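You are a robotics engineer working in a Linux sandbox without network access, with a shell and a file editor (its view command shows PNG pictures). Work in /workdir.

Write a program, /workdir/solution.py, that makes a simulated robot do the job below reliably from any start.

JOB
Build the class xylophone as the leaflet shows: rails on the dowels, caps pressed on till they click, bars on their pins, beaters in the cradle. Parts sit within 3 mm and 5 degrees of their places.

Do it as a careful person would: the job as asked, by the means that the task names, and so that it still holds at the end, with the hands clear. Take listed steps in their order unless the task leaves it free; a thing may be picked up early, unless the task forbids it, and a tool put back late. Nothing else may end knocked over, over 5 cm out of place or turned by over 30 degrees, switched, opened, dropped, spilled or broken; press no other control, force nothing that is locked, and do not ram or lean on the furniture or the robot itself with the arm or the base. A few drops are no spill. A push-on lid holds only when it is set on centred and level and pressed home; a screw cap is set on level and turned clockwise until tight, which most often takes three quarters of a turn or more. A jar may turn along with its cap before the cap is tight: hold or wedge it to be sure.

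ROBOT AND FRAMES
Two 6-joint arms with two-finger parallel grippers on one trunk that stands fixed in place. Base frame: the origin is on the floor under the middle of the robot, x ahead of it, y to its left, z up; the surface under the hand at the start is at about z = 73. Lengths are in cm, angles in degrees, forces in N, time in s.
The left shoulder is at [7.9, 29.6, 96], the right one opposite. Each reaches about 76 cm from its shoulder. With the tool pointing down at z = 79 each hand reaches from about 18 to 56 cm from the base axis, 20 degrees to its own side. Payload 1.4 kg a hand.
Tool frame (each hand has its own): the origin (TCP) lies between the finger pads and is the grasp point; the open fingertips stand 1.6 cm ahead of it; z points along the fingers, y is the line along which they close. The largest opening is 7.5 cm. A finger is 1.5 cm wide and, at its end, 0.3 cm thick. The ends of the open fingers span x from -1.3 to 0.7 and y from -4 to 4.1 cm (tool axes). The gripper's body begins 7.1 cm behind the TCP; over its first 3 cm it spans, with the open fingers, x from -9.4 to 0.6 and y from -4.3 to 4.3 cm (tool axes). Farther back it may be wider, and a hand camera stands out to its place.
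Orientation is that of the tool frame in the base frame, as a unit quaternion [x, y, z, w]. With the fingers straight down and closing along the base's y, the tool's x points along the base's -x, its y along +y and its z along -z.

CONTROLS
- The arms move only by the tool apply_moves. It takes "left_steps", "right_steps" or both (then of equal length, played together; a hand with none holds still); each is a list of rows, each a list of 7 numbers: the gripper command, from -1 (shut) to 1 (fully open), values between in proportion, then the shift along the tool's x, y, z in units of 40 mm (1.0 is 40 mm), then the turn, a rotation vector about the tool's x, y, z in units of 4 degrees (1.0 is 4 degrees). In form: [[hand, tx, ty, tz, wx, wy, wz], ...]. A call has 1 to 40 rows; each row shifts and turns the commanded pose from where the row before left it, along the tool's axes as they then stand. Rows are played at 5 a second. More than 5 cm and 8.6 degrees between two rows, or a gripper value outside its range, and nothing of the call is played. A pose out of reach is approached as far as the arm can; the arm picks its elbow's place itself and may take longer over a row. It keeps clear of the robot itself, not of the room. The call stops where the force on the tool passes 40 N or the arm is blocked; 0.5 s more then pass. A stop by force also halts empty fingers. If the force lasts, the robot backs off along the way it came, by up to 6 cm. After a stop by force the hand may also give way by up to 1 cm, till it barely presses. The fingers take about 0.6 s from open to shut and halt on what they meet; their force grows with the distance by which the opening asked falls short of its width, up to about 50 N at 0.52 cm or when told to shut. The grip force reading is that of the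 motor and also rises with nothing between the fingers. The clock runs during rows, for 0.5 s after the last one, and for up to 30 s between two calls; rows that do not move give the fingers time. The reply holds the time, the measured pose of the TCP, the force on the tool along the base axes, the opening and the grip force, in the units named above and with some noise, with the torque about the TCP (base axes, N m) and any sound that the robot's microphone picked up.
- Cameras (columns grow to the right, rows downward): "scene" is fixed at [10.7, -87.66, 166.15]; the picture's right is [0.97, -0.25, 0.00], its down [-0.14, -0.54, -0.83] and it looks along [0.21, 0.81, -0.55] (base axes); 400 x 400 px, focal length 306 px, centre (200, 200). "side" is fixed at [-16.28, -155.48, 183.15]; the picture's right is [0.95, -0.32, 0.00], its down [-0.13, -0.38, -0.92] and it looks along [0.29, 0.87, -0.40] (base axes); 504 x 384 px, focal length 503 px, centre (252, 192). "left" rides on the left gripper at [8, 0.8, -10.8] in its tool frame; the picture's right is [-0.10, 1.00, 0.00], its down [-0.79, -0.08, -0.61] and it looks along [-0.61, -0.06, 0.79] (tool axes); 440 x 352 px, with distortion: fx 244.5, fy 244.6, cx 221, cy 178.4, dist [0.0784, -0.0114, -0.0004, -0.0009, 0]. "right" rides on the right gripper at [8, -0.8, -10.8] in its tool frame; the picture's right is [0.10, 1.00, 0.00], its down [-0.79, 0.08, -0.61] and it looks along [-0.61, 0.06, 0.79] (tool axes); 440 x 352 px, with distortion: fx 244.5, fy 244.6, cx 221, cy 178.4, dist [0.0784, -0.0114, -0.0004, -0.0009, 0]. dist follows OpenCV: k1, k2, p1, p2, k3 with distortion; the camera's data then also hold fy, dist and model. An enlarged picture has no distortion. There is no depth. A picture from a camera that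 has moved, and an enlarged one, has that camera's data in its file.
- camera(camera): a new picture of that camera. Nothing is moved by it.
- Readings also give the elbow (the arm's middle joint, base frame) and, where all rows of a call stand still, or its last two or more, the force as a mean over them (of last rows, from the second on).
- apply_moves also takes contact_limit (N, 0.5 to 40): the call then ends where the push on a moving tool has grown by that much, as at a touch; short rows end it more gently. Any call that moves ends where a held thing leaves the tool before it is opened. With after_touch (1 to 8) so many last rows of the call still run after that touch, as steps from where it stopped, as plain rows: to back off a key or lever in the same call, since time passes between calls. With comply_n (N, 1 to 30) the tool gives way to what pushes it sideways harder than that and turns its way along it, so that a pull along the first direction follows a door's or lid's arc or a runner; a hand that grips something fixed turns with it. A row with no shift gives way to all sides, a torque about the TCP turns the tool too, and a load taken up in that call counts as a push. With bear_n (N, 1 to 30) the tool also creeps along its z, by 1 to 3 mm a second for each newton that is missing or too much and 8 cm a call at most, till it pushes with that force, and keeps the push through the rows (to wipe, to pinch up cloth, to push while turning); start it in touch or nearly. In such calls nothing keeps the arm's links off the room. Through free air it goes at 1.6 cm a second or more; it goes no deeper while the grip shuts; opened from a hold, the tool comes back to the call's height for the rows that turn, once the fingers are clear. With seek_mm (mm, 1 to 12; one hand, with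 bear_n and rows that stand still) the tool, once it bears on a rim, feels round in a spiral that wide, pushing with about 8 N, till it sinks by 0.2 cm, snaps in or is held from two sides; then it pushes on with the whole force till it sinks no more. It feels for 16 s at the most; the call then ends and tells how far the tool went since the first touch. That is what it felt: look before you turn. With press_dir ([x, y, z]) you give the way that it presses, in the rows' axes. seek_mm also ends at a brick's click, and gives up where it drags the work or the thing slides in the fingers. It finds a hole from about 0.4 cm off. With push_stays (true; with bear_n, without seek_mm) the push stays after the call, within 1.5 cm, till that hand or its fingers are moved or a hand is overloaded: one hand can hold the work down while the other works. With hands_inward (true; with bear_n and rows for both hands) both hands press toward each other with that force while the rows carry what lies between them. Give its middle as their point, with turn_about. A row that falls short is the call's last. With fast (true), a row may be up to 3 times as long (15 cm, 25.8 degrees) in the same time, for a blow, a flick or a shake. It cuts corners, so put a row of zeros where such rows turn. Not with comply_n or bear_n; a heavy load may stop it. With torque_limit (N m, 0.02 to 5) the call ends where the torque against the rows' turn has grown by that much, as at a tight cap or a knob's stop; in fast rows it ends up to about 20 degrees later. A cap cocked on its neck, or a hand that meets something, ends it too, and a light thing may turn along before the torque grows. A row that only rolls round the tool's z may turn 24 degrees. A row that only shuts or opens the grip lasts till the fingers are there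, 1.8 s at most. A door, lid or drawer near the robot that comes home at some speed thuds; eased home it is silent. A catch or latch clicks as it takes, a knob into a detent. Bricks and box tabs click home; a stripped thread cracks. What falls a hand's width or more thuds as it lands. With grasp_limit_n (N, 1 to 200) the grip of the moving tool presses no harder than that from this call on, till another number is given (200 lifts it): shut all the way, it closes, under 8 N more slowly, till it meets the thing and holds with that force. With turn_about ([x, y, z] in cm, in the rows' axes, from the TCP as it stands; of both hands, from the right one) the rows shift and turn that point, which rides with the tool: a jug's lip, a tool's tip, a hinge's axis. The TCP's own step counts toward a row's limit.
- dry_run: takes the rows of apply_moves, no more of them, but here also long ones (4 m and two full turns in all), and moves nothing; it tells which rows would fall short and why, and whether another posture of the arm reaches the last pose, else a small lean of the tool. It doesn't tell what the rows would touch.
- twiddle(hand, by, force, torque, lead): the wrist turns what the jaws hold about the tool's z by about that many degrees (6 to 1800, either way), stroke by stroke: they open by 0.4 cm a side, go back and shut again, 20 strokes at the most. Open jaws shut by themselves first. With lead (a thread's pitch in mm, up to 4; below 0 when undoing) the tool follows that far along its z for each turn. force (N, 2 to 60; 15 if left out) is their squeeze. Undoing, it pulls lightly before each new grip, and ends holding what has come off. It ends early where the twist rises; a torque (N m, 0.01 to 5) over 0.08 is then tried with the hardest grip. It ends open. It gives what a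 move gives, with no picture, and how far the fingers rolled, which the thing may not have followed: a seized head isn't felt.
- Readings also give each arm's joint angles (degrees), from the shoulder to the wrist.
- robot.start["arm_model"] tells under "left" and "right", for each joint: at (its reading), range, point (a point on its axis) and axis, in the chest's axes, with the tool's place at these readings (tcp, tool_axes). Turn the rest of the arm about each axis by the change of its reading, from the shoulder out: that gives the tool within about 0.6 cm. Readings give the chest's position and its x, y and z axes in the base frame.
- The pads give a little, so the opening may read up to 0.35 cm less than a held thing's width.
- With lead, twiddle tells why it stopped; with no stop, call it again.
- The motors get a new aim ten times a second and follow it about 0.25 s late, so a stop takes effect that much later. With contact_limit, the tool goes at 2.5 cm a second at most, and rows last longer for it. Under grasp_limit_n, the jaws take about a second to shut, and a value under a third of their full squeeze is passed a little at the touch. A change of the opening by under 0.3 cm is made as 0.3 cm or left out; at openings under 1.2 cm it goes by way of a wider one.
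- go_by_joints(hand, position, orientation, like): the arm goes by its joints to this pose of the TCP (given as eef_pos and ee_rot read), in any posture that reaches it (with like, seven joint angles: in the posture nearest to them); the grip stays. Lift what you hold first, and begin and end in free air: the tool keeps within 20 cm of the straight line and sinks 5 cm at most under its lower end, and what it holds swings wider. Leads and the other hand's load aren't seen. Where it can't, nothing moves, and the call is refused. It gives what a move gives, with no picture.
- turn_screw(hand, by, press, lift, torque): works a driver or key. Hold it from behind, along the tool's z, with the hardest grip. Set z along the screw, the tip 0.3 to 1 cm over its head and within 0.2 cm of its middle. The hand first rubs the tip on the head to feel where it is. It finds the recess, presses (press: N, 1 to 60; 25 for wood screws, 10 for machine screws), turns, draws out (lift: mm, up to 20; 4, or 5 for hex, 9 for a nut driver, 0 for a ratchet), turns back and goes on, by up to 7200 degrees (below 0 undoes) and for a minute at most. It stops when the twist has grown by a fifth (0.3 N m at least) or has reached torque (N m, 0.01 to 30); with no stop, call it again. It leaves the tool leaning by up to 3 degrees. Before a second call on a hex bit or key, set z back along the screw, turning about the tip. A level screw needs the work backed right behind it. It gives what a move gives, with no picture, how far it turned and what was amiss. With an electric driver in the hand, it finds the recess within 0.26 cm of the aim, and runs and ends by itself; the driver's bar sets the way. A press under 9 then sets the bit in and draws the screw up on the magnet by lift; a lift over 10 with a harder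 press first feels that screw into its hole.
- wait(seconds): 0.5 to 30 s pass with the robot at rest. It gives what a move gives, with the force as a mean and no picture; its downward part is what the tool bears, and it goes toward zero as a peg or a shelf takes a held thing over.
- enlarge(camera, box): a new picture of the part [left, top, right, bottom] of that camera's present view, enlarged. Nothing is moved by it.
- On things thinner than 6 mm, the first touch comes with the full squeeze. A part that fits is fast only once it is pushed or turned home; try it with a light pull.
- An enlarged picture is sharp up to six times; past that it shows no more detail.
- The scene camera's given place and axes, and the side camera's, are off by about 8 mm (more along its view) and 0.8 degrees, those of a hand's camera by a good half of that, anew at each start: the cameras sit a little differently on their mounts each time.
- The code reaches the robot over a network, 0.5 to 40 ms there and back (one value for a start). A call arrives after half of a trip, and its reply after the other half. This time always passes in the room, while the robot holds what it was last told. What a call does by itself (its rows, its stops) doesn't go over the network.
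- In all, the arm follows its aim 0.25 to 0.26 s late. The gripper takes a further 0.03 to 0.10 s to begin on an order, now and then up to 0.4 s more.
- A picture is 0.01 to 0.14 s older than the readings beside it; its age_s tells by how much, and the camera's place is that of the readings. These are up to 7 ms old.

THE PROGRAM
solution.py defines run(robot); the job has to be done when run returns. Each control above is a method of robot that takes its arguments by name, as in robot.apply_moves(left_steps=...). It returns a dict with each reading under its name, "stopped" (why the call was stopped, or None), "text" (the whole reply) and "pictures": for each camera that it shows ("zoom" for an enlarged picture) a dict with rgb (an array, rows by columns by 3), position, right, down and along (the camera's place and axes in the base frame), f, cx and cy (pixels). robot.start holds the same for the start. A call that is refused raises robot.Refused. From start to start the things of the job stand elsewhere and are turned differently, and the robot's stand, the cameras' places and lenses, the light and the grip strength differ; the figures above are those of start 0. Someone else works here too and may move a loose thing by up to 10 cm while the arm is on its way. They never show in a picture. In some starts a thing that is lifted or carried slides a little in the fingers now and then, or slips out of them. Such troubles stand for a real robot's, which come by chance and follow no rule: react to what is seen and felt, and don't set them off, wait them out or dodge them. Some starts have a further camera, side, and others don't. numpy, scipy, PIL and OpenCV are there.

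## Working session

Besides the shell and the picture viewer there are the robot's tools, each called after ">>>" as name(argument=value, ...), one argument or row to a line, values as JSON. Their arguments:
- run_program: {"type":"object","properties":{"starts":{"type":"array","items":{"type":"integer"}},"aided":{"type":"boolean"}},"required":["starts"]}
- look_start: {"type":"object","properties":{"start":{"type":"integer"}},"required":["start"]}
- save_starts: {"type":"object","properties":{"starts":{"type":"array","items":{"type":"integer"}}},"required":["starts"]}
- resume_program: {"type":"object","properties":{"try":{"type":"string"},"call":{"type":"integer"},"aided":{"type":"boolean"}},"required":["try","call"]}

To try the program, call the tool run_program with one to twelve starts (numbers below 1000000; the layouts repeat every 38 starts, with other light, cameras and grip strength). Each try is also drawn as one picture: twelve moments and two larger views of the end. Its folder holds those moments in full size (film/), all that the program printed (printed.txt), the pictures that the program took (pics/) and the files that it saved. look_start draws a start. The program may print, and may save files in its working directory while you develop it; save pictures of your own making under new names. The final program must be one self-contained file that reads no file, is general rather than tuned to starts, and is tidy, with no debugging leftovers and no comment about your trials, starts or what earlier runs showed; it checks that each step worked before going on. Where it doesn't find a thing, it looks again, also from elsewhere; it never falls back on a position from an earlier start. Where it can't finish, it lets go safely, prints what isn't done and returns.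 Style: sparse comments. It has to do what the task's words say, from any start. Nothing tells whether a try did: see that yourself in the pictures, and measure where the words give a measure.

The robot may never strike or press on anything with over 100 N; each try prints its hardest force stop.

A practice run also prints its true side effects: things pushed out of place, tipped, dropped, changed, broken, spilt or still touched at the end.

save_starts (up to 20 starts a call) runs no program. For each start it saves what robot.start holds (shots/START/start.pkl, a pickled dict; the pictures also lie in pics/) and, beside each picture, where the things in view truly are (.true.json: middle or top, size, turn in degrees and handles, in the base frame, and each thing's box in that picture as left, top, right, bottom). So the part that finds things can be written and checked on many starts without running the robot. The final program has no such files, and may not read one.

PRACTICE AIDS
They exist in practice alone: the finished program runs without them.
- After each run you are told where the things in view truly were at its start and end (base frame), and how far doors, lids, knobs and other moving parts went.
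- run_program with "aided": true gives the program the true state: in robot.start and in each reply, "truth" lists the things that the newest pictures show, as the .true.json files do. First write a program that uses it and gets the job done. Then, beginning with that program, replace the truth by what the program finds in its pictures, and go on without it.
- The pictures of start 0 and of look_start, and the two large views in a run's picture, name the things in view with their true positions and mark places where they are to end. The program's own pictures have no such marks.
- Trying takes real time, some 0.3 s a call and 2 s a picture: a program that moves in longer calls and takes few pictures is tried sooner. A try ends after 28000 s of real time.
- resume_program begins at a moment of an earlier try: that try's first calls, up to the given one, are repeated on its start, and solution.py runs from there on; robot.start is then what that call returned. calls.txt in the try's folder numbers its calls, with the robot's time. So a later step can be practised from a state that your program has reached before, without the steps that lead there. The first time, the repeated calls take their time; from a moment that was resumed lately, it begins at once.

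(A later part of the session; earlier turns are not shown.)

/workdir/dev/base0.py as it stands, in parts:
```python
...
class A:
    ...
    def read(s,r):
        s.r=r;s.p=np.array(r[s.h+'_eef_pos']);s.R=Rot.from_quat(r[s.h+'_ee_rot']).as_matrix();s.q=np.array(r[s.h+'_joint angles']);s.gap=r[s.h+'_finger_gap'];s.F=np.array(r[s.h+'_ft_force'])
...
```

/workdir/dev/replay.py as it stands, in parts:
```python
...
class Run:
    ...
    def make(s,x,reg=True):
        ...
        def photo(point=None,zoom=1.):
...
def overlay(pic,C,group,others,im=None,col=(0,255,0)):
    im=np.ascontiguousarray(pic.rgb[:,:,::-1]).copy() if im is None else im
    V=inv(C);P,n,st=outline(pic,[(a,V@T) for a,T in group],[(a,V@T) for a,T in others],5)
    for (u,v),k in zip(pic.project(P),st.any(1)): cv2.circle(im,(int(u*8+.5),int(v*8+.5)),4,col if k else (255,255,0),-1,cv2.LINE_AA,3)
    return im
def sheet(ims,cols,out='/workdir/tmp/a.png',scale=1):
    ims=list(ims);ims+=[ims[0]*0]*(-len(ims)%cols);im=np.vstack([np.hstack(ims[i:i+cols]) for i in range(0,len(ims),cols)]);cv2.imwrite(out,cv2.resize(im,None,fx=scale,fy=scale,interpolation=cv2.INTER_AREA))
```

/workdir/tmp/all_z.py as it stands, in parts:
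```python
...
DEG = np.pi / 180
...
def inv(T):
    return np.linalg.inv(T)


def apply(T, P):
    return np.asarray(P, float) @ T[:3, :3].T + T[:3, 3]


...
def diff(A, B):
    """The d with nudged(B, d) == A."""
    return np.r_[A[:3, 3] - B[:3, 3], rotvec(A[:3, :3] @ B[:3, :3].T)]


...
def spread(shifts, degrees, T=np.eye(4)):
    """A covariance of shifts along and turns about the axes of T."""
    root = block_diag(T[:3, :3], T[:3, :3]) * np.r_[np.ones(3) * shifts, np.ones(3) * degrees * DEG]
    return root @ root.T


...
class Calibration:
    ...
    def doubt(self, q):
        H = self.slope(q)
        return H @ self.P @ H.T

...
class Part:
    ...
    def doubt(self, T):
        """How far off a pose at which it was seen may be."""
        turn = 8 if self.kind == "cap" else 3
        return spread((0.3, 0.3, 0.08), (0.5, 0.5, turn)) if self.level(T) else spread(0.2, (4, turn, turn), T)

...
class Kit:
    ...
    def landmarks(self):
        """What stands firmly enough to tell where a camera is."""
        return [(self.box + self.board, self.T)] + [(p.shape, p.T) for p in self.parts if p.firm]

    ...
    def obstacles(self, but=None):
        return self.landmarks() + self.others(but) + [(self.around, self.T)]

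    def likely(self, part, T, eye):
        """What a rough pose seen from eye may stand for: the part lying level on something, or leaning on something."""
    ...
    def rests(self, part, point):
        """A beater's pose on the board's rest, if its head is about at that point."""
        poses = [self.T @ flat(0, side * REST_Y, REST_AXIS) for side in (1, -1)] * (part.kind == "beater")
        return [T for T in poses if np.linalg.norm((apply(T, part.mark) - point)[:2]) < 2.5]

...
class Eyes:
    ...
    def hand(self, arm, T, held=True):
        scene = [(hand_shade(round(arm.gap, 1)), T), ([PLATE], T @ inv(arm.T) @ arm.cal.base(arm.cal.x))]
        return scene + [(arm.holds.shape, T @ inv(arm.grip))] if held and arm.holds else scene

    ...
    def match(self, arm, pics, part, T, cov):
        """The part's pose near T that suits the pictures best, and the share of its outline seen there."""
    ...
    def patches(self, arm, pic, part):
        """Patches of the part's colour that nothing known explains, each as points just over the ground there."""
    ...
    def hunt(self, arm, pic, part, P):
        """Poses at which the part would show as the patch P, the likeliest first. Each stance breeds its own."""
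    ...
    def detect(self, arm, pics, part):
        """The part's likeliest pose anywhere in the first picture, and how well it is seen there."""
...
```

```bash
cd /workdir; cat dev/replay.py dev/load.py dev/fake.py dev/t48.py dev/drop.py; sed -n '/def bears/,/def spots/p' tmp/src_v1/e_kit.py; sed -n '/def doubts/,/def grips/p' tmp/src_v1/e_kit.py; cd dev; time python3 t47.py
```

```text
"""rebuilds the state at each look of a run"""
import os;os.environ['OMP_NUM_THREADS']='1'
import sys,glob,json,pickle,time
sys.path.insert(0,'/workdir/dev')
from load import *
load(globals(),'z')
from PIL import Image
np.set_printoptions(precision=2,suppress=True,linewidth=200)
class Run:
    def __init__(s,name):
        s.d=d=glob.glob('/workdir/runs/%s*/'%name)[0];s.snaps=[];f=open(d+'snaps.pkl','rb')
        while True:
            try: s.snaps.append(pickle.load(f))
            except Exception: break
        calls=[int(l.split()[0]) for l in open(d+'calls.txt') if 'enlarge' in l]
        s.files=dict(zip(calls,sorted(glob.glob(d+'pics/*_zoom.png'),key=lambda f:int(os.path.basename(f).split('_')[0]))))
    def pic(s,c):
        f=s.files[c];j=json.load(open(f[:-3]+'json'));j['rgb']=np.array(Image.open(f).convert('RGB'));return Picture(j)
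    def at(s,call,reg=True):
        return s.make([x for x in s.snaps if x['call']<=call][-1],reg)
    def make(s,x,reg=True):
        kit=Kit();kit.T=x['kit']
        for p,(T,fit) in zip(kit.parts,x['parts']): p.T,p.fitted=T,fit
        a=Arm.__new__(Arm);a.side=x['side'];a.hand='left' if a.side>0 else 'right';a.cal=Calibration(a.side);a.cal.x,a.cal.P=(v.copy() for v in x['cal'])
        a.q,a.eye,a.gap,a.grip=x['q'],x['eye'],x['gap'],x['grip'];a.opening=a.gap;a.holds=None if x['holds'] is None else kit.parts[x['holds']]
        n=len(x['pics']);pics=[s.pic(c) for c in range(x['call']-n+1,x['call']+1)]
        for p,(f,c,_) in zip(pics,x['pics']): p.f,p.centre=f,c
        def photo(point=None,zoom=1.):
            w=pics[0]
            if point is None: return w
            uv=w.project(apply(inv(a.T@a.eye),point));c=x['call']+1
            while c in s.files:
                z=s.pic(c);c+=1
                if abs(z.f/w.f-zoom)<.3 and np.abs(z.project(apply(inv(a.T@a.eye),point))-z.size/2).max()<100: return z
            half=w.size/2/zoom;m=np.clip(uv+.5,half,w.size-half);o=m-half
            rgb=cv2.warpAffine(w.rgb,np.array([[zoom,0,(.5-o[0])*zoom-.5],[0,zoom,(.5-o[1])*zoom-.5]]),tuple(map(int,w.size)),flags=cv2.INTER_CUBIC)
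            cx,cy=(w.centre+.5-o)*zoom
            return Picture(dict(rgb=rgb,f=w.f*zoom,cx=cx,cy=cy,position=w.read[:3,3],right=w.read[:3,0],down=w.read[:3,1],along=w.read[:3,2]))
        a.photo=photo;e=Eyes(kit)
        if reg: e.find_arm(a,pics)
        return e,a,pics
def overlay(pic,C,group,others,im=None,col=(0,255,0)):
    im=np.ascontiguousarray(pic.rgb[:,:,::-1]).copy() if im is None else im
    V=inv(C);P,n,st=outline(pic,[(a,V@T) for a,T in group],[(a,V@T) for a,T in others],5)
    for (u,v),k in zip(pic.project(P),st.any(1)): cv2.circle(im,(int(u*8+.5),int(v*8+.5)),4,col if k else (255,255,0),-1,cv2.LINE_AA,3)
    return im
def sheet(ims,cols,out='/workdir/tmp/a.png',scale=1):
    ims=list(ims);ims+=[ims[0]*0]*(-len(ims)%cols);im=np.vstack([np.hstack(ims[i:i+cols]) for i in range(0,len(ims),cols)]);cv2.imwrite(out,cv2.resize(im,None,fx=scale,fy=scale,interpolation=cv2.INTER_AREA))
from util import *
import glob
def source(upto='z'):
    return ''.join(open(f).read() for f in sorted(glob.glob('/workdir/src/*.py')) if f.split('/')[-1][0]<=upto)
def load(g,upto='z'):
    open('/workdir/tmp/all_%s.py'%upto,'w').write(source(upto))
    n=g['__name__'];exec(compile(source(upto),'/workdir/tmp/all_%s.py'%upto,'exec'),g)
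from load import *
import time
from truth import truth
def kit_from(G,Ts):
    globals().update({k:v for k,v in G.items() if not k.startswith('__')})
    kit=Kit();b=[t for t in Ts if 'beater' in t['name']]
    kit.T=flat(round((b[0]['centre'][0]-.95-3.9)/5)*5+3.9,round(np.mean([t['centre'][1] for t in b])),74.2)
    for t in [t for t in Ts if 'yaw' in t]:
        n,c,yaw=t['name'],t['centre'],t['yaw']*DEG
        kind=n.split()[0] if n.endswith('bar') else n.split()[-1]
        p=next((p for p in kit.parts if p.kind==kind and p.T is None),None)
        if p is None: continue
        z=74.2 if t['foot_top_z'][0]>73.6 else 73.
        p.T=flat(c[0]-.85,c[1],c[2]) if kind=='beater' else flat(c[0],c[1],z,yaw+(kind in BARS)*90*DEG)
    return kit
class Rob:
    Refused=Exception
    def go_by_joints(s,**k): raise Exception
    def __init__(s,k): s.start=pickle.load(open(f'/workdir/shots/{k}/start.pkl','rb'))
def one(k):
    kit=kit_from(globals(),truth(k));r=Rob(k);arms=[Arm(r,h) for h in('left','right')];t0=time.time();out=[]
    for kind,place in kit.steps():
        ps=[p for p in kit.parts if p.kind==kind and not p.fitted and p.T is not None]
        if not ps: out.append(kind+'?');continue
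        tg=kit.T@place@ps[0].turns
        for it in range(4):
            ms=[(plan(kit,arms,p,tg),p) for p in ps];ms=[m for m in ms if m[0]]
            if not ms: out.append(kind+' FAIL');ps[0].T=tg[0];ps[0].fitted=True;break
            m,p=min(ms,key=lambda m:m[0].cost);T=m.target@m.grip
            a=m.arm
            try:
                a.q=a.cal.joints(tool([27,46*a.side,96]));route(kit,a,shifted(p.T@m.grip,Z*HOVER))
                a.q=a.cal.joints(shifted(p.T@m.grip,Z*2.5));a.holds=p;a.grip=m.grip;a.gap=a.opening=p.width
                route(kit,a,shifted(T,Z*(p.guide+2)));e=''
            except Trouble: e='NOWAY'
            a.holds=None;el=a.cal.joints(shifted(T,Z*2))[2]/DEG
            if hidden(a,p.T@m.grip,apply(p.T,p.mark)): e+='H'
            if m.spares.min()<.4: e+='t%.2f'%m.spares.min()
            if el<-45: e+='e%d'%el
            ln=np.arccos(-T[2,2])/DEG
            if e or m.cost>2.5 or ln>30: out.append('%s:%s%d/%.1f%s'%(kind[:3],m.arm.hand[0],ln,m.cost,e))
            p.T=m.target
            if np.abs(tg-m.target).max((1,2)).min()<1e-6: p.fitted=True;break
            out.append('>')
    return '%d %s %.0fs %s'%(k,kit.T[:2,3],time.time()-t0,' '.join(out))
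load(globals(),'f')
if __name__=='__main__':
    import multiprocessing as mp
    for r in mp.Pool(2).imap(one,list(map(int,sys.argv[1:])) or range(38)): print(r,flush=True)
from replay import *
ims=[]
for name,kind,ks in (('027_start199','beater',(1,2)),('027_start208','beater',(1,2)),('027_start193','beater',(2,5)),('027_start199','teal',(4,5)),('027_start213','red',(4,5)),('027_start213','yellow',(4,5))):
    r=Run(name);L=open(r.d+'log.txt').read().split('\n');looks=[int(l.split()[0][1:]) for l in L if '] LOOK' in l]
    for k in ks:
        e,a,pics=r.make(next(s for s in r.snaps if s['call']>looks[k]));parts=[p for p in e.kit.parts if p.kind==kind]
        for p in parts: p.T=None
        p=parts[0];im=pics[0].rgb[:,:,::-1].copy();C=a.T@a.eye
        for P in e.patches(a,pics[0],p):
            uv=pics[0].project(apply(inv(C),P)).round().astype(int);im[uv[:,1],uv[:,0]]=(255,0,0)
            H=e.hunt(a,pics[0],p,P);print(name[-3:],kind,k,len(P),apply(inv(e.kit.T),P.mean(0)),[(round(s,2),[round(e.match(a,pics,p,T,p.doubt(T))[1],2) for T in e.kit.likely(p,R,C[:3,3])]) for R,s in H],[e.match(a,pics,p,T,p.doubt(T))[1] for T in e.kit.rests(p,P.mean(0))])
        T,sh=e.detect(a,pics,p)
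        if T is not None: overlay(pics[0],C,[(p.shape,T)],e.kit.obstacles(p)+e.hand(a,a.T),im,(255,0,255))
        ims.append(im)
sheet(ims,4,scale=.8)
RNG=np.random.default_rng(int(abs(time.time()*1e3))%2**31);DROPPED=set();KINDS=[None]
@wrapm(Job,'put_on')
def _(old,s,arm,T):
    part=arm.holds
    if KINDS[0] is None: KINDS[0]=RNG.random()<DROP_RAILS
    if id(part) in DROPPED or (part.kind=='rail' and not KINDS[0]) or RNG.random()>DROP_SHARE: return old(s,arm,T)
    DROPPED.add(id(part));s.park(s.arms[arm is s.arms[0]])
    path=route(s.kit,arm,shifted(T@arm.grip,Z*(part.guide+2)));k=int(RNG.integers(1,len(path)+1))
    rob=arm.robot;oa=rob.apply_moves
    def am(**kw):
        for rows in kw.values():
            for r in rows[-3:]: r[0]=min(1,(part.width+1.2)/3.75-1)
        return oa(**kw)
    if k>38: arm.run(path[:k-30]);path=path[k-30:];k=30
    rob.__dict__['apply_moves']=am
    try: arm.run(path[:k+1])
    finally: del rob.__dict__['apply_moves']
    arm.opening=part.width+1.2
    log('DROP',part.kind,s.kit.parts.index(part),'row %d/%d'%(k,len(path)),apply(inv(s.kit.T),arm.T[:3,3]));STATE['notes'].append('DROP')
    raise Trouble('dropped')
@wrapm(Job,'fit')
def _(old,s,kind,place):
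    try: old(s,kind,place);log('RESULT ok',kind)
    except Trouble:
        log('RESULT fail',kind);STATE['notes'].append('GIVEUP')
        if kind=='rail': raise
        ps=[p for p in s.kit.parts if p.kind==kind and not p.fitted];p=next((p for p in ps if id(p) in DROPPED),ps[0]);p.fitted=True;p.last=None
        if p.T is None or p.kind=='cap': p.T=s.kit.T@flat(-40,70,-20)
    def bears(self, part, T):
        """Whether the part, at T, rests on something with both its halves, and isn't sunk in it."""
        gaps = Relief(self.obstacles(part)).gaps(T, part.cloud[:, None])
        halves = [gaps[part.cloud[:, 0] * half > -0.6].min() for half in (1, -1)]
        return max(halves) < 0.45 and np.mean(gaps < -0.3) < 0.08

    def guesses(self, part, P, visible):
        """Poses of the part that would give a patch of its colour at the points P, the likeliest first."""
        length, width, height = part.patch
        middle, (variances, axes) = P.mean(0), np.linalg.eigh(np.cov(P[:, :2].T))
        axis, (across, along) = np.r_[axes[:, 1], 0], np.sqrt(12 * np.maximum(variances, 0))
        if not (0.45 * width < across < 1.5 * width + 0.3 and 0.4 * length < along < length + 2):
            return []
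        if length < 3 and not all(visible(middle + 1.3 * d) for d in (X, -X, Y, -Y)):
            return []
        if part.kind == "cap":
            lying = pose(middle) @ spins(Z, range(0, 360, 45)) @ pose(-X * height, rot(Y * 90 * DEG))
            return [pose(middle - Z * height), *lying]
        if part.kind == "beater":
            x, y, _ = apply(inv(self.T), middle)
            if abs(x - part.mark[0]) < 3 and abs(abs(y) - REST_Y) < 1.5:
                return [self.T @ flat(0, np.sign(y) * REST_Y, REST_AXIS)]
            return list(pose(middle) @ spins(Z, range(0, 360, 15)) @ pose(R=part.rest[:3, :3]) @ pose(-part.mark))
        reach = (P - middle) @ axis
        ends = [end - way * length / 2 for end, way in ((reach.min(), -1), (reach.max(), 1))
                if visible(middle + axis * (end + way))]
        if not ends or np.ptp(ends) > 2.5:
            return []
        return [flat(*middle + axis * np.mean(ends) - Z * height, np.arctan2(axis[1], axis[0]))]

    def spots(self, part, rest):
    def doubts(self, T):
        """The likely and the possible error of a guess at its pose."""
        if self.kind == "cap":
            return spread((0.4, 0.4, 0.05), (0.5, 0.5, 15)), spread((0.5, 0.5, 0.3), (6, 6, 20))
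        if self.kind == "beater":
            return spread((0.4, 0.4, 0.08), (0.3, 0.3, 4)), spread(0.5, 7)
        return spread((0.6, 0.4, 0.06), (0.5, 0.3, 2), T), spread((0.8, 0.5, 0.5), (14, 5, 3), T)

    def grips(self, T):
192 7.0s/look cap[-0.2  0.5  0. ] t0/0 y-0.0 -beater -beater
193 6.4s/look -beater -beater
194 7.5s/look -beater -beater
197 7.4s/look -beater -beater
199 7.1s/look -yellow -teal beater[-2.7 -0.4  0.9] t5/90 y-0.3 -beater
201 5.8s/look -beater -beater
205 7.3s/look teal[ 0.   0.1 -0.1] t0/0 y2.2 -beater -beater
208 6.7s/look beater[-16.3   6.4   1.1] t1/90 y44.9 -beater
212 7.0s/look beater[-16.    6.7   1.1] t1/90 y47.4 -beater
213 8.0s/look -red yellow[-0.   0.5 -0. ] t0/0 y4.7 -beater -beater
215 6.9s/look -beater
221 7.4s/look cap[ 0.1 -0.1  0. ] t89/0 y-0.0 red[-0.2  0.2 -0. ] t0/0 y-2.5 -beater
real	4m19.755s
user	7m44.662s
sys	0m10.584s
```

```bash
cd /workdir/dev; cat > t49.py <<'E'
from replay import *
import multiprocessing as mp
def one(name):
    r=Run(name);L=open(r.d+'log.txt').read().split('\n');looks=[int(l.split()[0][1:]) for l in L if '] LOOK' in l];out=[]
    for k in range(6):
        e,a,pics=r.make(next(s for s in r.snaps if s['call']>looks[k]));parts=[p for p in e.kit.parts if p.kind=='beater']
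        for p in parts: p.T=None
        p=parts[0];C=a.T@a.eye
        for P in e.patches(a,pics[0],p):
            for T in e.kit.rests(p,P.mean(0)):
                F,s1=e.match(a,pics,p,T,p.doubt(T));G,s2=e.match(a,pics,p,T,spread((.5,.5,.4),(1,2,3)));G2,s3=e.match(a,pics,p,G,spread(.2,1.5))
                z=[a.photo(P.mean(0),2.5)];H,s4=e.match(a,pics+z,p,T,spread((.5,.5,.4),(1,2,3)))
                out.append('%s k%d n%d head%s %.2f %s | %.2f %.2f %s | %.2f'%(name[-3:],k,len(P),(P.mean(0)-apply(T,p.mark)).round(1),s1,(diff(F,T)*(1,1,1,57,57,57)).round(1),s2,s3,(diff(G2,T)*(1,1,1,57,57,57)).round(1),s4))
    return out
for o in mp.Pool(2).imap(one,['027_start%d'%k for k in (192,193,194,197,199,208)]): print('\n'.join(o))
E
time python3 t49.py
```

```text
192 k2 n209 head[ 1.3  0.2 -1.1] 0.73 [ 0.1  0.1  0.   0.  -0.  -0.4] | 0.77 0.73 [ 0.1  0.1  0.  -0.  -0.1 -0.4] | 0.86
192 k5 n185 head[ 1.7 -0.2 -1.1] 0.49 [ 0.2 -1.   0.   0.   0.   5.4] | 0.37 0.44 [ 0.4 -1.   0.3 -0.   0.6  4.7] | 0.70
193 k2 n206 head[ 1.   0.2 -1.1] 0.68 [ 0.   0.1 -0.   0.  -0.  -0.3] | 0.80 0.77 [ 0.1  0.2 -0.1 -0.  -0.  -0.2] | 0.89
193 k5 n240 head[ 0.9 -0.2 -1.1] 0.55 [ 0.2 -1.2  0.   0.   0.   6.4] | 0.61 0.60 [ 0.2 -1.2  0.1 -0.   0.7  6.6] | 0.77
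194 k2 n223 head[ 1.   0.2 -1.1] 0.66 [ 0.1 -0.4  0.   0.  -0.   2.8] | 0.65 0.65 [ 0.1 -0.5  0.  -0.  -0.1  2.9] | 0.90
194 k5 n206 head[ 1.2 -0.2 -1.1] 0.52 [ 0.2 -1.1  0.   0.   0.   5.9] | 0.51 0.54 [ 0.2 -1.1  0.1 -0.   0.7  6. ] | 0.74
197 k2 n160 head[ 1.6  0.2 -1.1] 0.68 [ 0.1  0.1  0.   0.  -0.  -0.3] | 0.68 0.69 [ 0.1  0.1 -0.  -0.  -0.  -0.3] | 0.77
197 k5 n174 head[ 1.7 -0.2 -1.1] 0.43 [ 0.1 -1.   0.   0.   0.   5.6] | 0.37 0.00 [ 0.3 -1.   0.3 -0.   0.6  4.2] | 0.69
199 k2 n214 head[ 1.3  0.2 -1.1] 0.61 [ 0.1 -0.3  0.   0.  -0.   2. ] | 0.56 0.61 [ 0.1 -0.3  0.  -0.  -0.1  2. ] | 0.86
199 k5 n183 head[ 1.3 -0.2 -1.1] 0.51 [ 0.1 -1.1  0.   0.   0.   5.5] | 0.59 0.56 [ 0.1 -1.1  0.1 -0.   0.7  5.7] | 0.44
208 k2 n226 head[ 1.1  0.2 -1.1] 0.56 [ 0.2 -0.4  0.   0.  -0.   2.5] | 0.76 0.77 [ 0.2  0.1 -0.  -0.  -0.  -0.4] | 0.92
208 k5 n196 head[ 1.4 -0.2 -1.1] 0.52 [ 0.2 -1.1  0.   0.   0.   5.8] | 0.41 0.00 [ 0.3 -1.2  0.3 -0.   0.3  1.4] | 0.74
real	0m11.105s
user	0m20.215s
sys	0m0.308s
```

```bash
cd /workdir/dev; cat > t48.py <<'E'
from replay import *
ims=[]
for name,kind,ks in (('027_start199','teal',(4,5)),('027_start199','yellow',(1,2,4,5)),('027_start213','red',(4,5)),('027_start213','yellow',(4,5)),('027_start221','red',(1,2,4,5)),('027_start205','teal',(1,2,4,5))):
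    r=Run(name);L=open(r.d+'log.txt').read().split('\n');looks=[int(l.split()[0][1:]) for l in L if '] LOOK' in l]
    for k in ks:
        e,a,pics=r.make(next(s for s in r.snaps if s['call']>looks[k]));parts=[p for p in e.kit.parts if p.kind==kind]
        for p in parts: p.T=None
        p=parts[0];im=pics[0].rgb[:,:,::-1].copy();C=a.T@a.eye;n=0
        for P in e.patches(a,pics[0],p):
            H=e.hunt(a,pics[0],p,P);n+=len(H)
            for R,s in H:
                for T in e.kit.likely(p,R,C[:3,3]):
                    F,s1=e.match(a,pics,p,T,p.doubt(T));G,s2=e.match(a,pics,p,T,spread((.4,.4,.4),(1,1,3)))
                    print(name[-3:],kind,k,len(P),'score %.2f'%s,'tilt %.0f'%(np.arccos(T[2,2])/DEG),'%.2f'%s1,(diff(F,T)*(1,1,1,57,57,57)).round(1),'%.2f'%s2,(diff(G,T)*(1,1,1,57,57,57)).round(1))
        T,sh=e.detect(a,pics,p)
        if T is not None:
            z=a.photo(apply(T,p.mark),2);im=overlay(z,C,[(p.shape,T)],e.kit.obstacles(p)+e.hand(a,a.T),None,(255,0,255));cv2.putText(im,'%s %s %d %.2f'%(name[-3:],kind,k,sh),(4,30),0,.9,(0,255,255),2);ims.append(im)
sheet(ims,3,scale=1)
E
time python3 t48.py
```

```text
199 teal 4 678 score 0.74 tilt 0 0.56 [ 0.  -0.1  0.   0.   0.1  0.8] 0.56 [ 0.  -0.1  0.   0.1  0.2  0.6]
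199 teal 4 678 score 0.78 tilt 0 0.63 [ 0.1 -0.1  0.   0.   0.1 -0.5] 0.63 [ 0.1 -0.1  0.   0.1  0.3 -0.4]
199 teal 4 678 score 0.78 tilt 0 0.62 [ 0.1 -0.   0.   0.   0.1 -0.4] 0.61 [ 0.1 -0.1  0.   0.1  0.3 -0.7]
199 teal 5 3086 score 0.97 tilt 0 0.57 [-0.  -0.1 -0.   0.1  0.1  0.4] 0.58 [-0.1 -0.1  0.   0.4 -0.   0.3]
199 teal 5 3086 score 0.92 tilt 0 0.57 [-0.  -0.1 -0.   0.1  0.1  0.6] 0.57 [-0.1 -0.2  0.   0.3 -0.1  0.5]
199 teal 5 3086 score 0.92 tilt 0 0.58 [-0.1 -0.1 -0.   0.1  0.1 -0.1] 0.58 [-0.1 -0.1  0.1  0.3 -0.  -0.3]
199 yellow 4 1194 score 0.98 tilt 0 0.56 [ 0.   0.1  0.  -0.   0.   0.1] 0.56 [ 0.   0.1  0.  -0.   0.   0. ]
199 yellow 4 1194 score 0.98 tilt 0 0.55 [-0.   0.1 -0.  -0.   0.  -0.2] 0.55 [ 0.   0.1 -0.  -0.   0.  -0.2]
199 yellow 4 1194 score 0.98 tilt 0 0.55 [ 0.   0.2  0.  -0.   0.  -0.2] 0.55 [ 0.   0.2  0.  -0.   0.1 -0.2]
199 yellow 5 3272 score 1.01 tilt 0 0.58 [-0.   0.  -0.   0.   0.   0.1] 0.57 [ 0.1  0.  -0.1  0.   0.2  0.1]
199 yellow 5 3272 score 0.99 tilt 0 0.56 [-0.1  0.  -0.  -0.   0.1 -0.2] 0.56 [-0.   0.  -0.   0.   0.1 -0.3]
199 yellow 5 3272 score 0.98 tilt 0 0.58 [-0.   0.  -0.   0.   0.  -0.1] 0.56 [ 0.   0.  -0.1  0.   0.2 -0.1]
213 red 4 1056 score 1.02 tilt 0 0.64 [ 0.  -0.1 -0.  -0.   0.1 -0.5] 0.68 [ 0.1 -0.  -0.1 -0.   0.2 -0.5]
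213 red 4 1056 score 1.00 tilt 0 0.62 [ 0.  -0.  -0.  -0.   0.1 -0.5] 0.71 [ 0.  -0.  -0.1 -0.   0.2 -0.5]
213 red 4 1056 score 1.00 tilt 0 0.60 [ 0.  -0.  -0.  -0.   0.1 -0.5] 0.67 [ 0.  -0.  -0.1  0.   0.1 -0.6]
213 red 5 3217 score 0.96 tilt 0 0.61 [ 0.1 -0.1 -0.   0.   0.1 -0.2] 0.59 [ 0.1 -0.1 -0.1  0.1  0.2 -0.2]
213 red 5 3217 score 0.98 tilt 0 0.60 [ 0.  -0.1 -0.   0.   0.1 -0.7] 0.60 [ 0.1 -0.1 -0.1  0.1  0.1 -0.7]
213 red 5 3217 score 0.98 tilt 0 0.61 [ 0.  -0.1 -0.  -0.   0.1 -0.7] 0.60 [ 0.1 -0.1 -0.1  0.1  0.1 -0.7]
213 red 5 3217 score 0.97 tilt 0 0.61 [ 0.1 -0.1 -0.   0.   0.1 -0.5] 0.73 [ 0.1 -0.1 -0.1  0.1  0.2 -0.5]
213 yellow 4 1279 score 1.08 tilt 0 0.81 [ 0.1  0.   0.  -0.  -0.1 -0.2] 0.81 [ 0.1  0.   0.  -0.  -0.2 -0.3]
213 yellow 4 1279 score 1.05 tilt 0 0.81 [ 0.1  0.1  0.  -0.  -0.1  0.1] 0.81 [ 0.   0.1  0.  -0.  -0.2 -0.1]
213 yellow 4 1279 score 1.05 tilt 0 0.81 [ 0.   0.1  0.  -0.  -0.1  0.7] 0.83 [ 0.   0.1  0.  -0.  -0.2  0.7]
213 yellow 5 3224 score 1.03 tilt 0 0.89 [ 0.   0.  -0.  -0.   0.1  0.2] 0.86 [ 0.1  0.  -0.2 -0.   0.3  0.3]
213 yellow 5 3224 score 1.01 tilt 0 0.89 [-0.   0.  -0.  -0.   0.1  0. ] 0.90 [ 0.1  0.1 -0.2 -0.   0.1  0.1]
213 yellow 5 3224 score 1.01 tilt 0 0.89 [ 0.   0.  -0.  -0.   0.1  0.3] 0.89 [ 0.1  0.  -0.2 -0.   0.2  0.3]
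221 red 4 3418 score 1.06 tilt 0 0.78 [-0.1  0.  -0.  -0.2 -0.1 -0. ] 0.79 [-0.   0.  -0.2 -0.3 -0.2  0.1]
221 red 4 3418 score 1.02 tilt 0 0.79 [-0.1  0.1 -0.  -0.2 -0.1 -0.2] 0.78 [-0.   0.1 -0.2 -0.4 -0.2 -0.1]
221 red 4 3418 score 1.02 tilt 5 0.97 [ 0.   0.  -0.1 -1.2 -3.1  0. ] 0.94 [-0.   0.  -0.2 -0.1 -0.  -0.1]
221 red 4 3418 score 1.02 tilt 0 0.78 [-0.1  0.1 -0.  -0.2 -0.1  0. ] 0.77 [-0.   0.1 -0.2 -0.3 -0.2  0.2]
221 red 4 3418 score 1.02 tilt 5 0.94 [-0.1  0.  -0.1 -0.7  0.6 -0.1] 0.97 [-0.   0.  -0.2 -0.1  0.1  0.1]
205 teal 4 496 score 0.73 tilt 0 0.87 [-0.  -0.1 -0.   0.   0.   0.4] 0.87 [ 0.  -0.1 -0.   0.1 -0.   0.4]
205 teal 4 496 score 0.74 tilt 0 0.87 [-0.  -0.1 -0.   0.  -0.   0.1] 0.89 [-0.  -0.1 -0.1  0.1  0.   0.1]
205 teal 4 496 score 0.74 tilt 0 0.88 [-0.1 -0.1 -0.   0.  -0.  -0.1] 0.84 [-0.  -0.1 -0.1  0.1 -0.  -0.1]
205 teal 5 2727 score 0.98 tilt 0 0.87 [-0.1 -0.1 -0.  -0.   0.  -0.2] 0.86 [-0.1 -0.1 -0.1 -0.1 -0.  -0.2]
205 teal 5 2727 score 0.93 tilt 0 0.86 [-0.1 -0.1 -0.  -0.   0.  -0.2] 0.86 [-0.1 -0.1 -0.1 -0.1 -0.1 -0.2]
real	0m45.672s
user	0m42.154s
sys	0m1.140s
```

View /workdir/tmp/a.png

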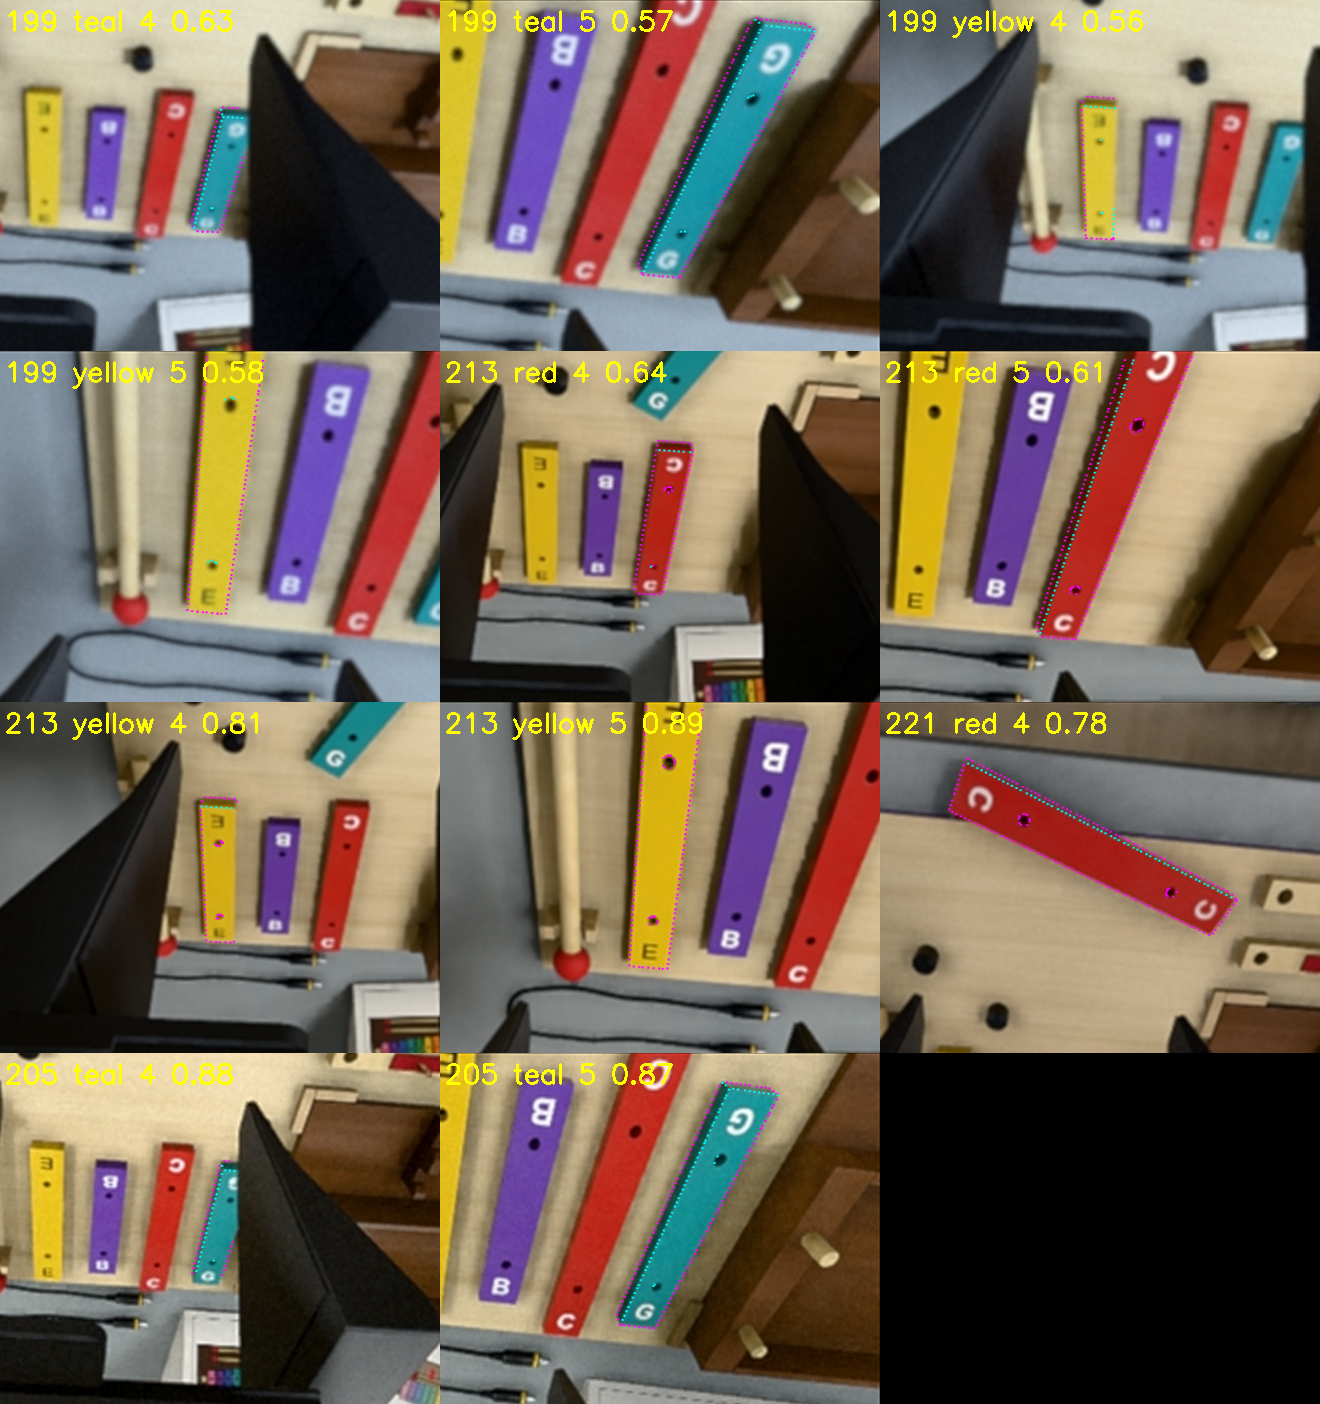

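```bash
cd /workdir/dev; cat > t48.py <<'E'
from replay import *
ims=[]
for name,kind,ks in (('027_start199','teal',(5,)),('027_start199','yellow',(5,)),('027_start213','red',(5,))):
    r=Run(name);L=open(r.d+'log.txt').read().split('\n');looks=[int(l.split()[0][1:]) for l in L if '] LOOK' in l]
    for k in ks:
        e,a,pics=r.make(next(s for s in r.snaps if s['call']>looks[k]));parts=[p for p in e.kit.parts if p.kind==kind]
        print('old',None if parts[0].T is None else (inv(e.kit.T)@parts[0].T).round(2))
        for p in parts: p.T=None
        p=parts[0];im=pics[0].rgb[:,:,::-1].copy();C=a.T@a.eye;n=0
        T,sh=e.detect(a,pics,p);print((inv(e.kit.T)@T).round(2),sh)
        for cov in (p.doubt(T),spread((.4,.4,1),(8,1,3),T)):
          G,s2=e.match(a,pics,p,T,cov);print(s2,(diff(G,T)*(1,1,1,57,57,57)).round(2))
          z=a.photo(apply(T,p.mark),2);im=overlay(z,C,[(p.shape,G)],e.kit.obstacles(p)+e.hand(a,a.T),None,(255,0,255));ims.append(im)
        ims.append(overlay(pics[0],C,e.kit.landmarks(),e.hand(a,a.T)))
sheet(ims,3,scale=1)
E
time python3 t48.py
```

```text
old None
[[ -1.     0.01   0.     2.9 ]
 [ -0.01  -1.    -0.   -20.68]
 [  0.    -0.     1.    -0.  ]
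 [  0.     0.     0.     1.  ]] 0.5723076923076924
0.5723076923076924 [-0.    0.   -0.    0.07  0.07  0.05]
0.9214175654853617 [ 0.02  0.13 -0.07  9.91  0.3  -0.03]
old None
[[ -1.    -0.     0.     2.71]
 [  0.    -1.    -0.   -35.46]
 [  0.    -0.     1.     0.01]
 [  0.     0.     0.     1.  ]] 0.5754026354319179
0.5754026354319179 [-0.    0.   -0.    0.    0.02  0.  ]
0.5645863570391871 [ 0.08  0.02 -0.08  0.47  0.13  0.01]
old None
[[ -1.     0.     0.     2.87]
 [ -0.    -1.    -0.01 -25.67]
 [  0.    -0.01   1.     0.01]
 [  0.     0.     0.     1.  ]] 0.6070726915520627
0.6023278370514064 [ 0.01  0.   -0.01 -0.    0.08  0.01]
0.9127906976744186 [ 0.06  0.08 -0.17  0.71  0.04 -0.02]
real	0m7.583s
user	0m6.820s
sys	0m0.349s
```

View /workdir/tmp/a.png

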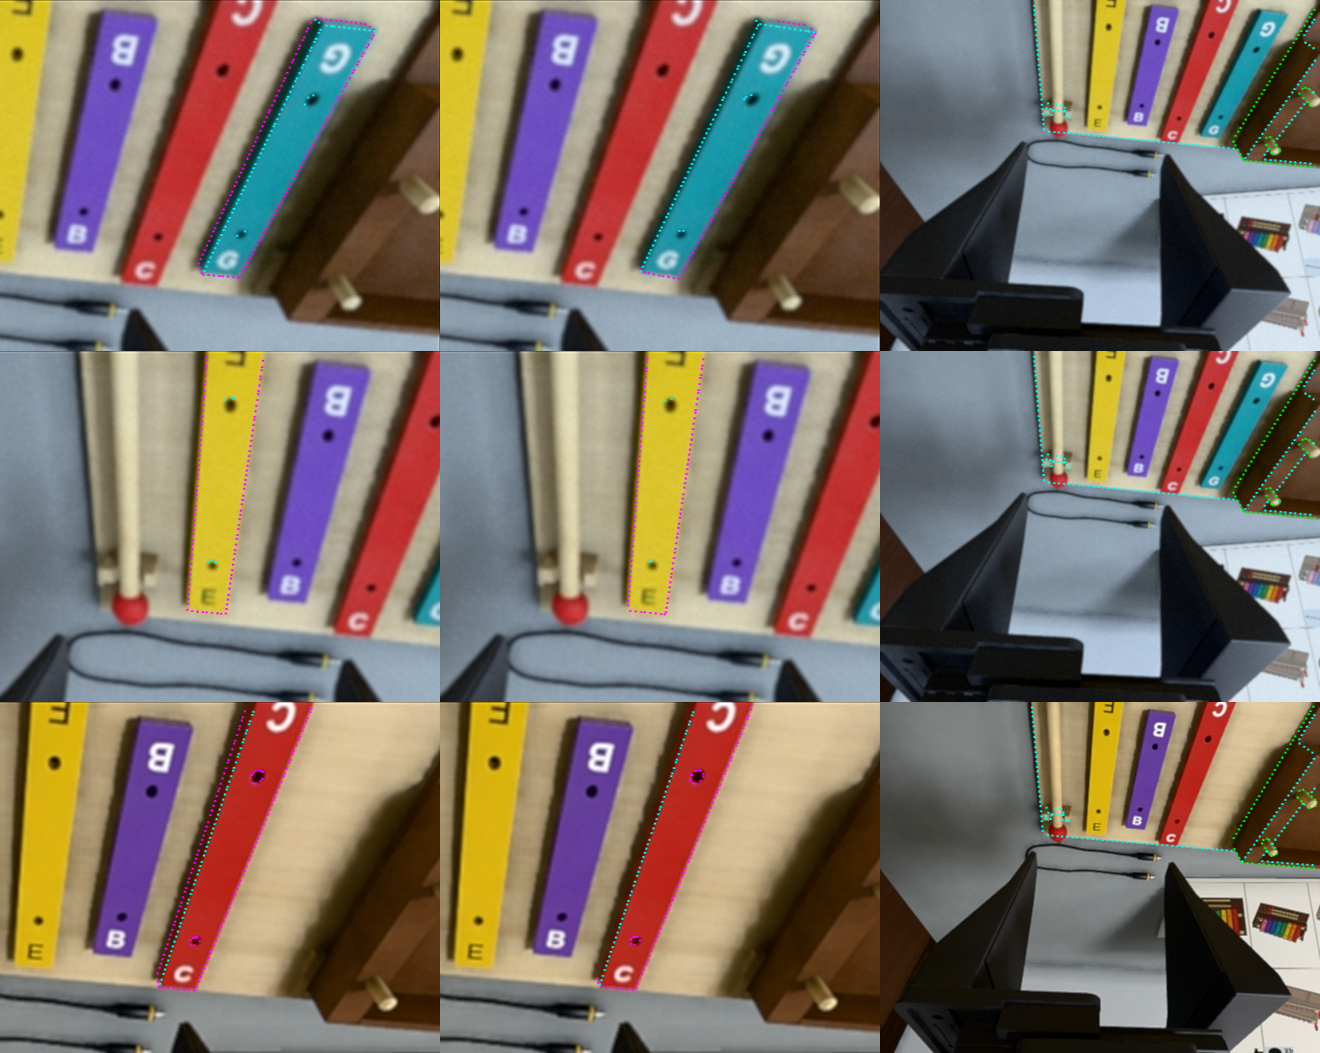

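```bash
cd /workdir/dev; cat > x7.py <<'E'
from replay import *
r=Run('027_start213');seen=set()
for s in r.snaps[:12]:
    for t in s['truth']:
        if t['name'] not in seen and 'bar' in t['name']: seen.add(t['name']);print({k:v for k,v in t.items() if k!='box'})
L=open(r.d+'log.txt').read().split('\n');looks=[int(l.split()[0][1:]) for l in L if '] LOOK' in l]
ims=[]
for s in r.snaps:
    if s['holds'] is not None and 6<=s['holds']<14 and len(ims)<9 and len(s['pics'])>1 and s['call']%3==0:
        e,a,pics=r.make(s);ims.append(pics[1].rgb[:,:,::-1])
sheet(ims,3)
E
python3 x7.py | cut -c1-330
```

```text
{'name': 'red note bar', 'centre': [51.7, -36.6, 74.7], 'size': [2.5, 17.0, 1.1], 'yaw': -90.0, 'tilt': 0, 'foot_top_z': [74.2, 75.3]}
{'name': 'orange note bar', 'centre': [51.7, 19.5, 74.7], 'size': [2.5, 16.3, 1.1], 'yaw': -90.0, 'tilt': 0, 'foot_top_z': [74.2, 75.3]}
{'name': 'yellow note bar', 'centre': [51.7, -46.4, 74.7], 'size': [2.5, 15.6, 1.1], 'yaw': -90.0, 'tilt': 0, 'foot_top_z': [74.2, 75.3]}
{'name': 'green note bar', 'centre': [51.7, 9.7, 74.7], 'size': [2.5, 14.9, 1.1], 'yaw': -90.0, 'tilt': 0, 'foot_top_z': [74.2, 75.3]}
{'name': 'teal note bar', 'centre': [34.0, -35.7, 74.7], 'size': [2.5, 14.1, 1.1], 'yaw': 61.0, 'tilt': 0, 'foot_top_z': [74.2, 75.3]}
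{'name': 'blue note bar', 'centre': [51.7, 24.4, 74.7], 'size': [2.5, 13.4, 1.1], 'yaw': -90.0, 'tilt': 0, 'foot_top_z': [74.2, 75.3]}
{'name': 'purple note bar', 'centre': [51.7, -41.5, 74.7], 'size': [2.5, 12.7, 1.1], 'yaw': -90.0, 'tilt': 0, 'foot_top_z': [74.2, 75.3]}
{'name': 'pink note bar', 'centre': [51.7, 14.6, 74.7], 'size': [2.5, 12.0, 1.1], 'yaw': -90.0, 'tilt': 0, 'foot_top_z': [74.2, 75.3]}
```

View /workdir/tmp/a.png

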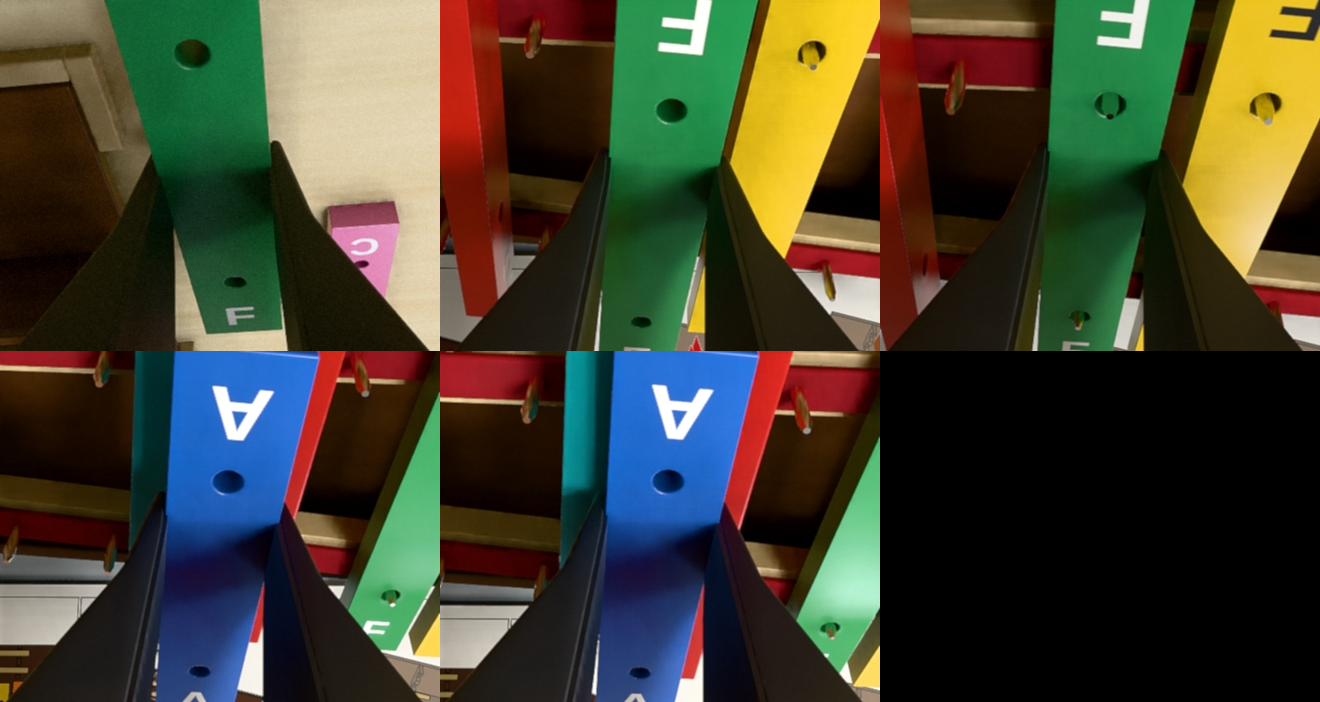

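```bash
cd /workdir/dev; cat > x7.py <<'E'
from replay import *
ims=[]
for name,kind,k in (('027_start199','teal',5),('027_start213','red',5),('027_start199','yellow',5)):
    r=Run(name);L=open(r.d+'log.txt').read().split('\n');looks=[int(l.split()[0][1:]) for l in L if '] LOOK' in l]
    e,a,pics=r.make(next(s for s in r.snaps if s['call']>looks[k]));p=[p for p in e.kit.parts if p.kind==kind][0];p.T=None
    T,sh=e.detect(a,pics,p);C=a.T@a.eye;z=a.photo(apply(T,(3,0,.5)),7);print(apply(inv(e.kit.T),C[:3,3]))
    ims.append(overlay(z,C,[(p.shape,T)],e.kit.obstacles(p)+e.hand(a,a.T),None,(255,0,255)))
sheet(ims,3)
E
python3 x7.py
```

```text
[ -9.42 -36.44  27.47]
[ -9.46 -36.49  27.55]
[ -9.42 -36.44  27.47]
```

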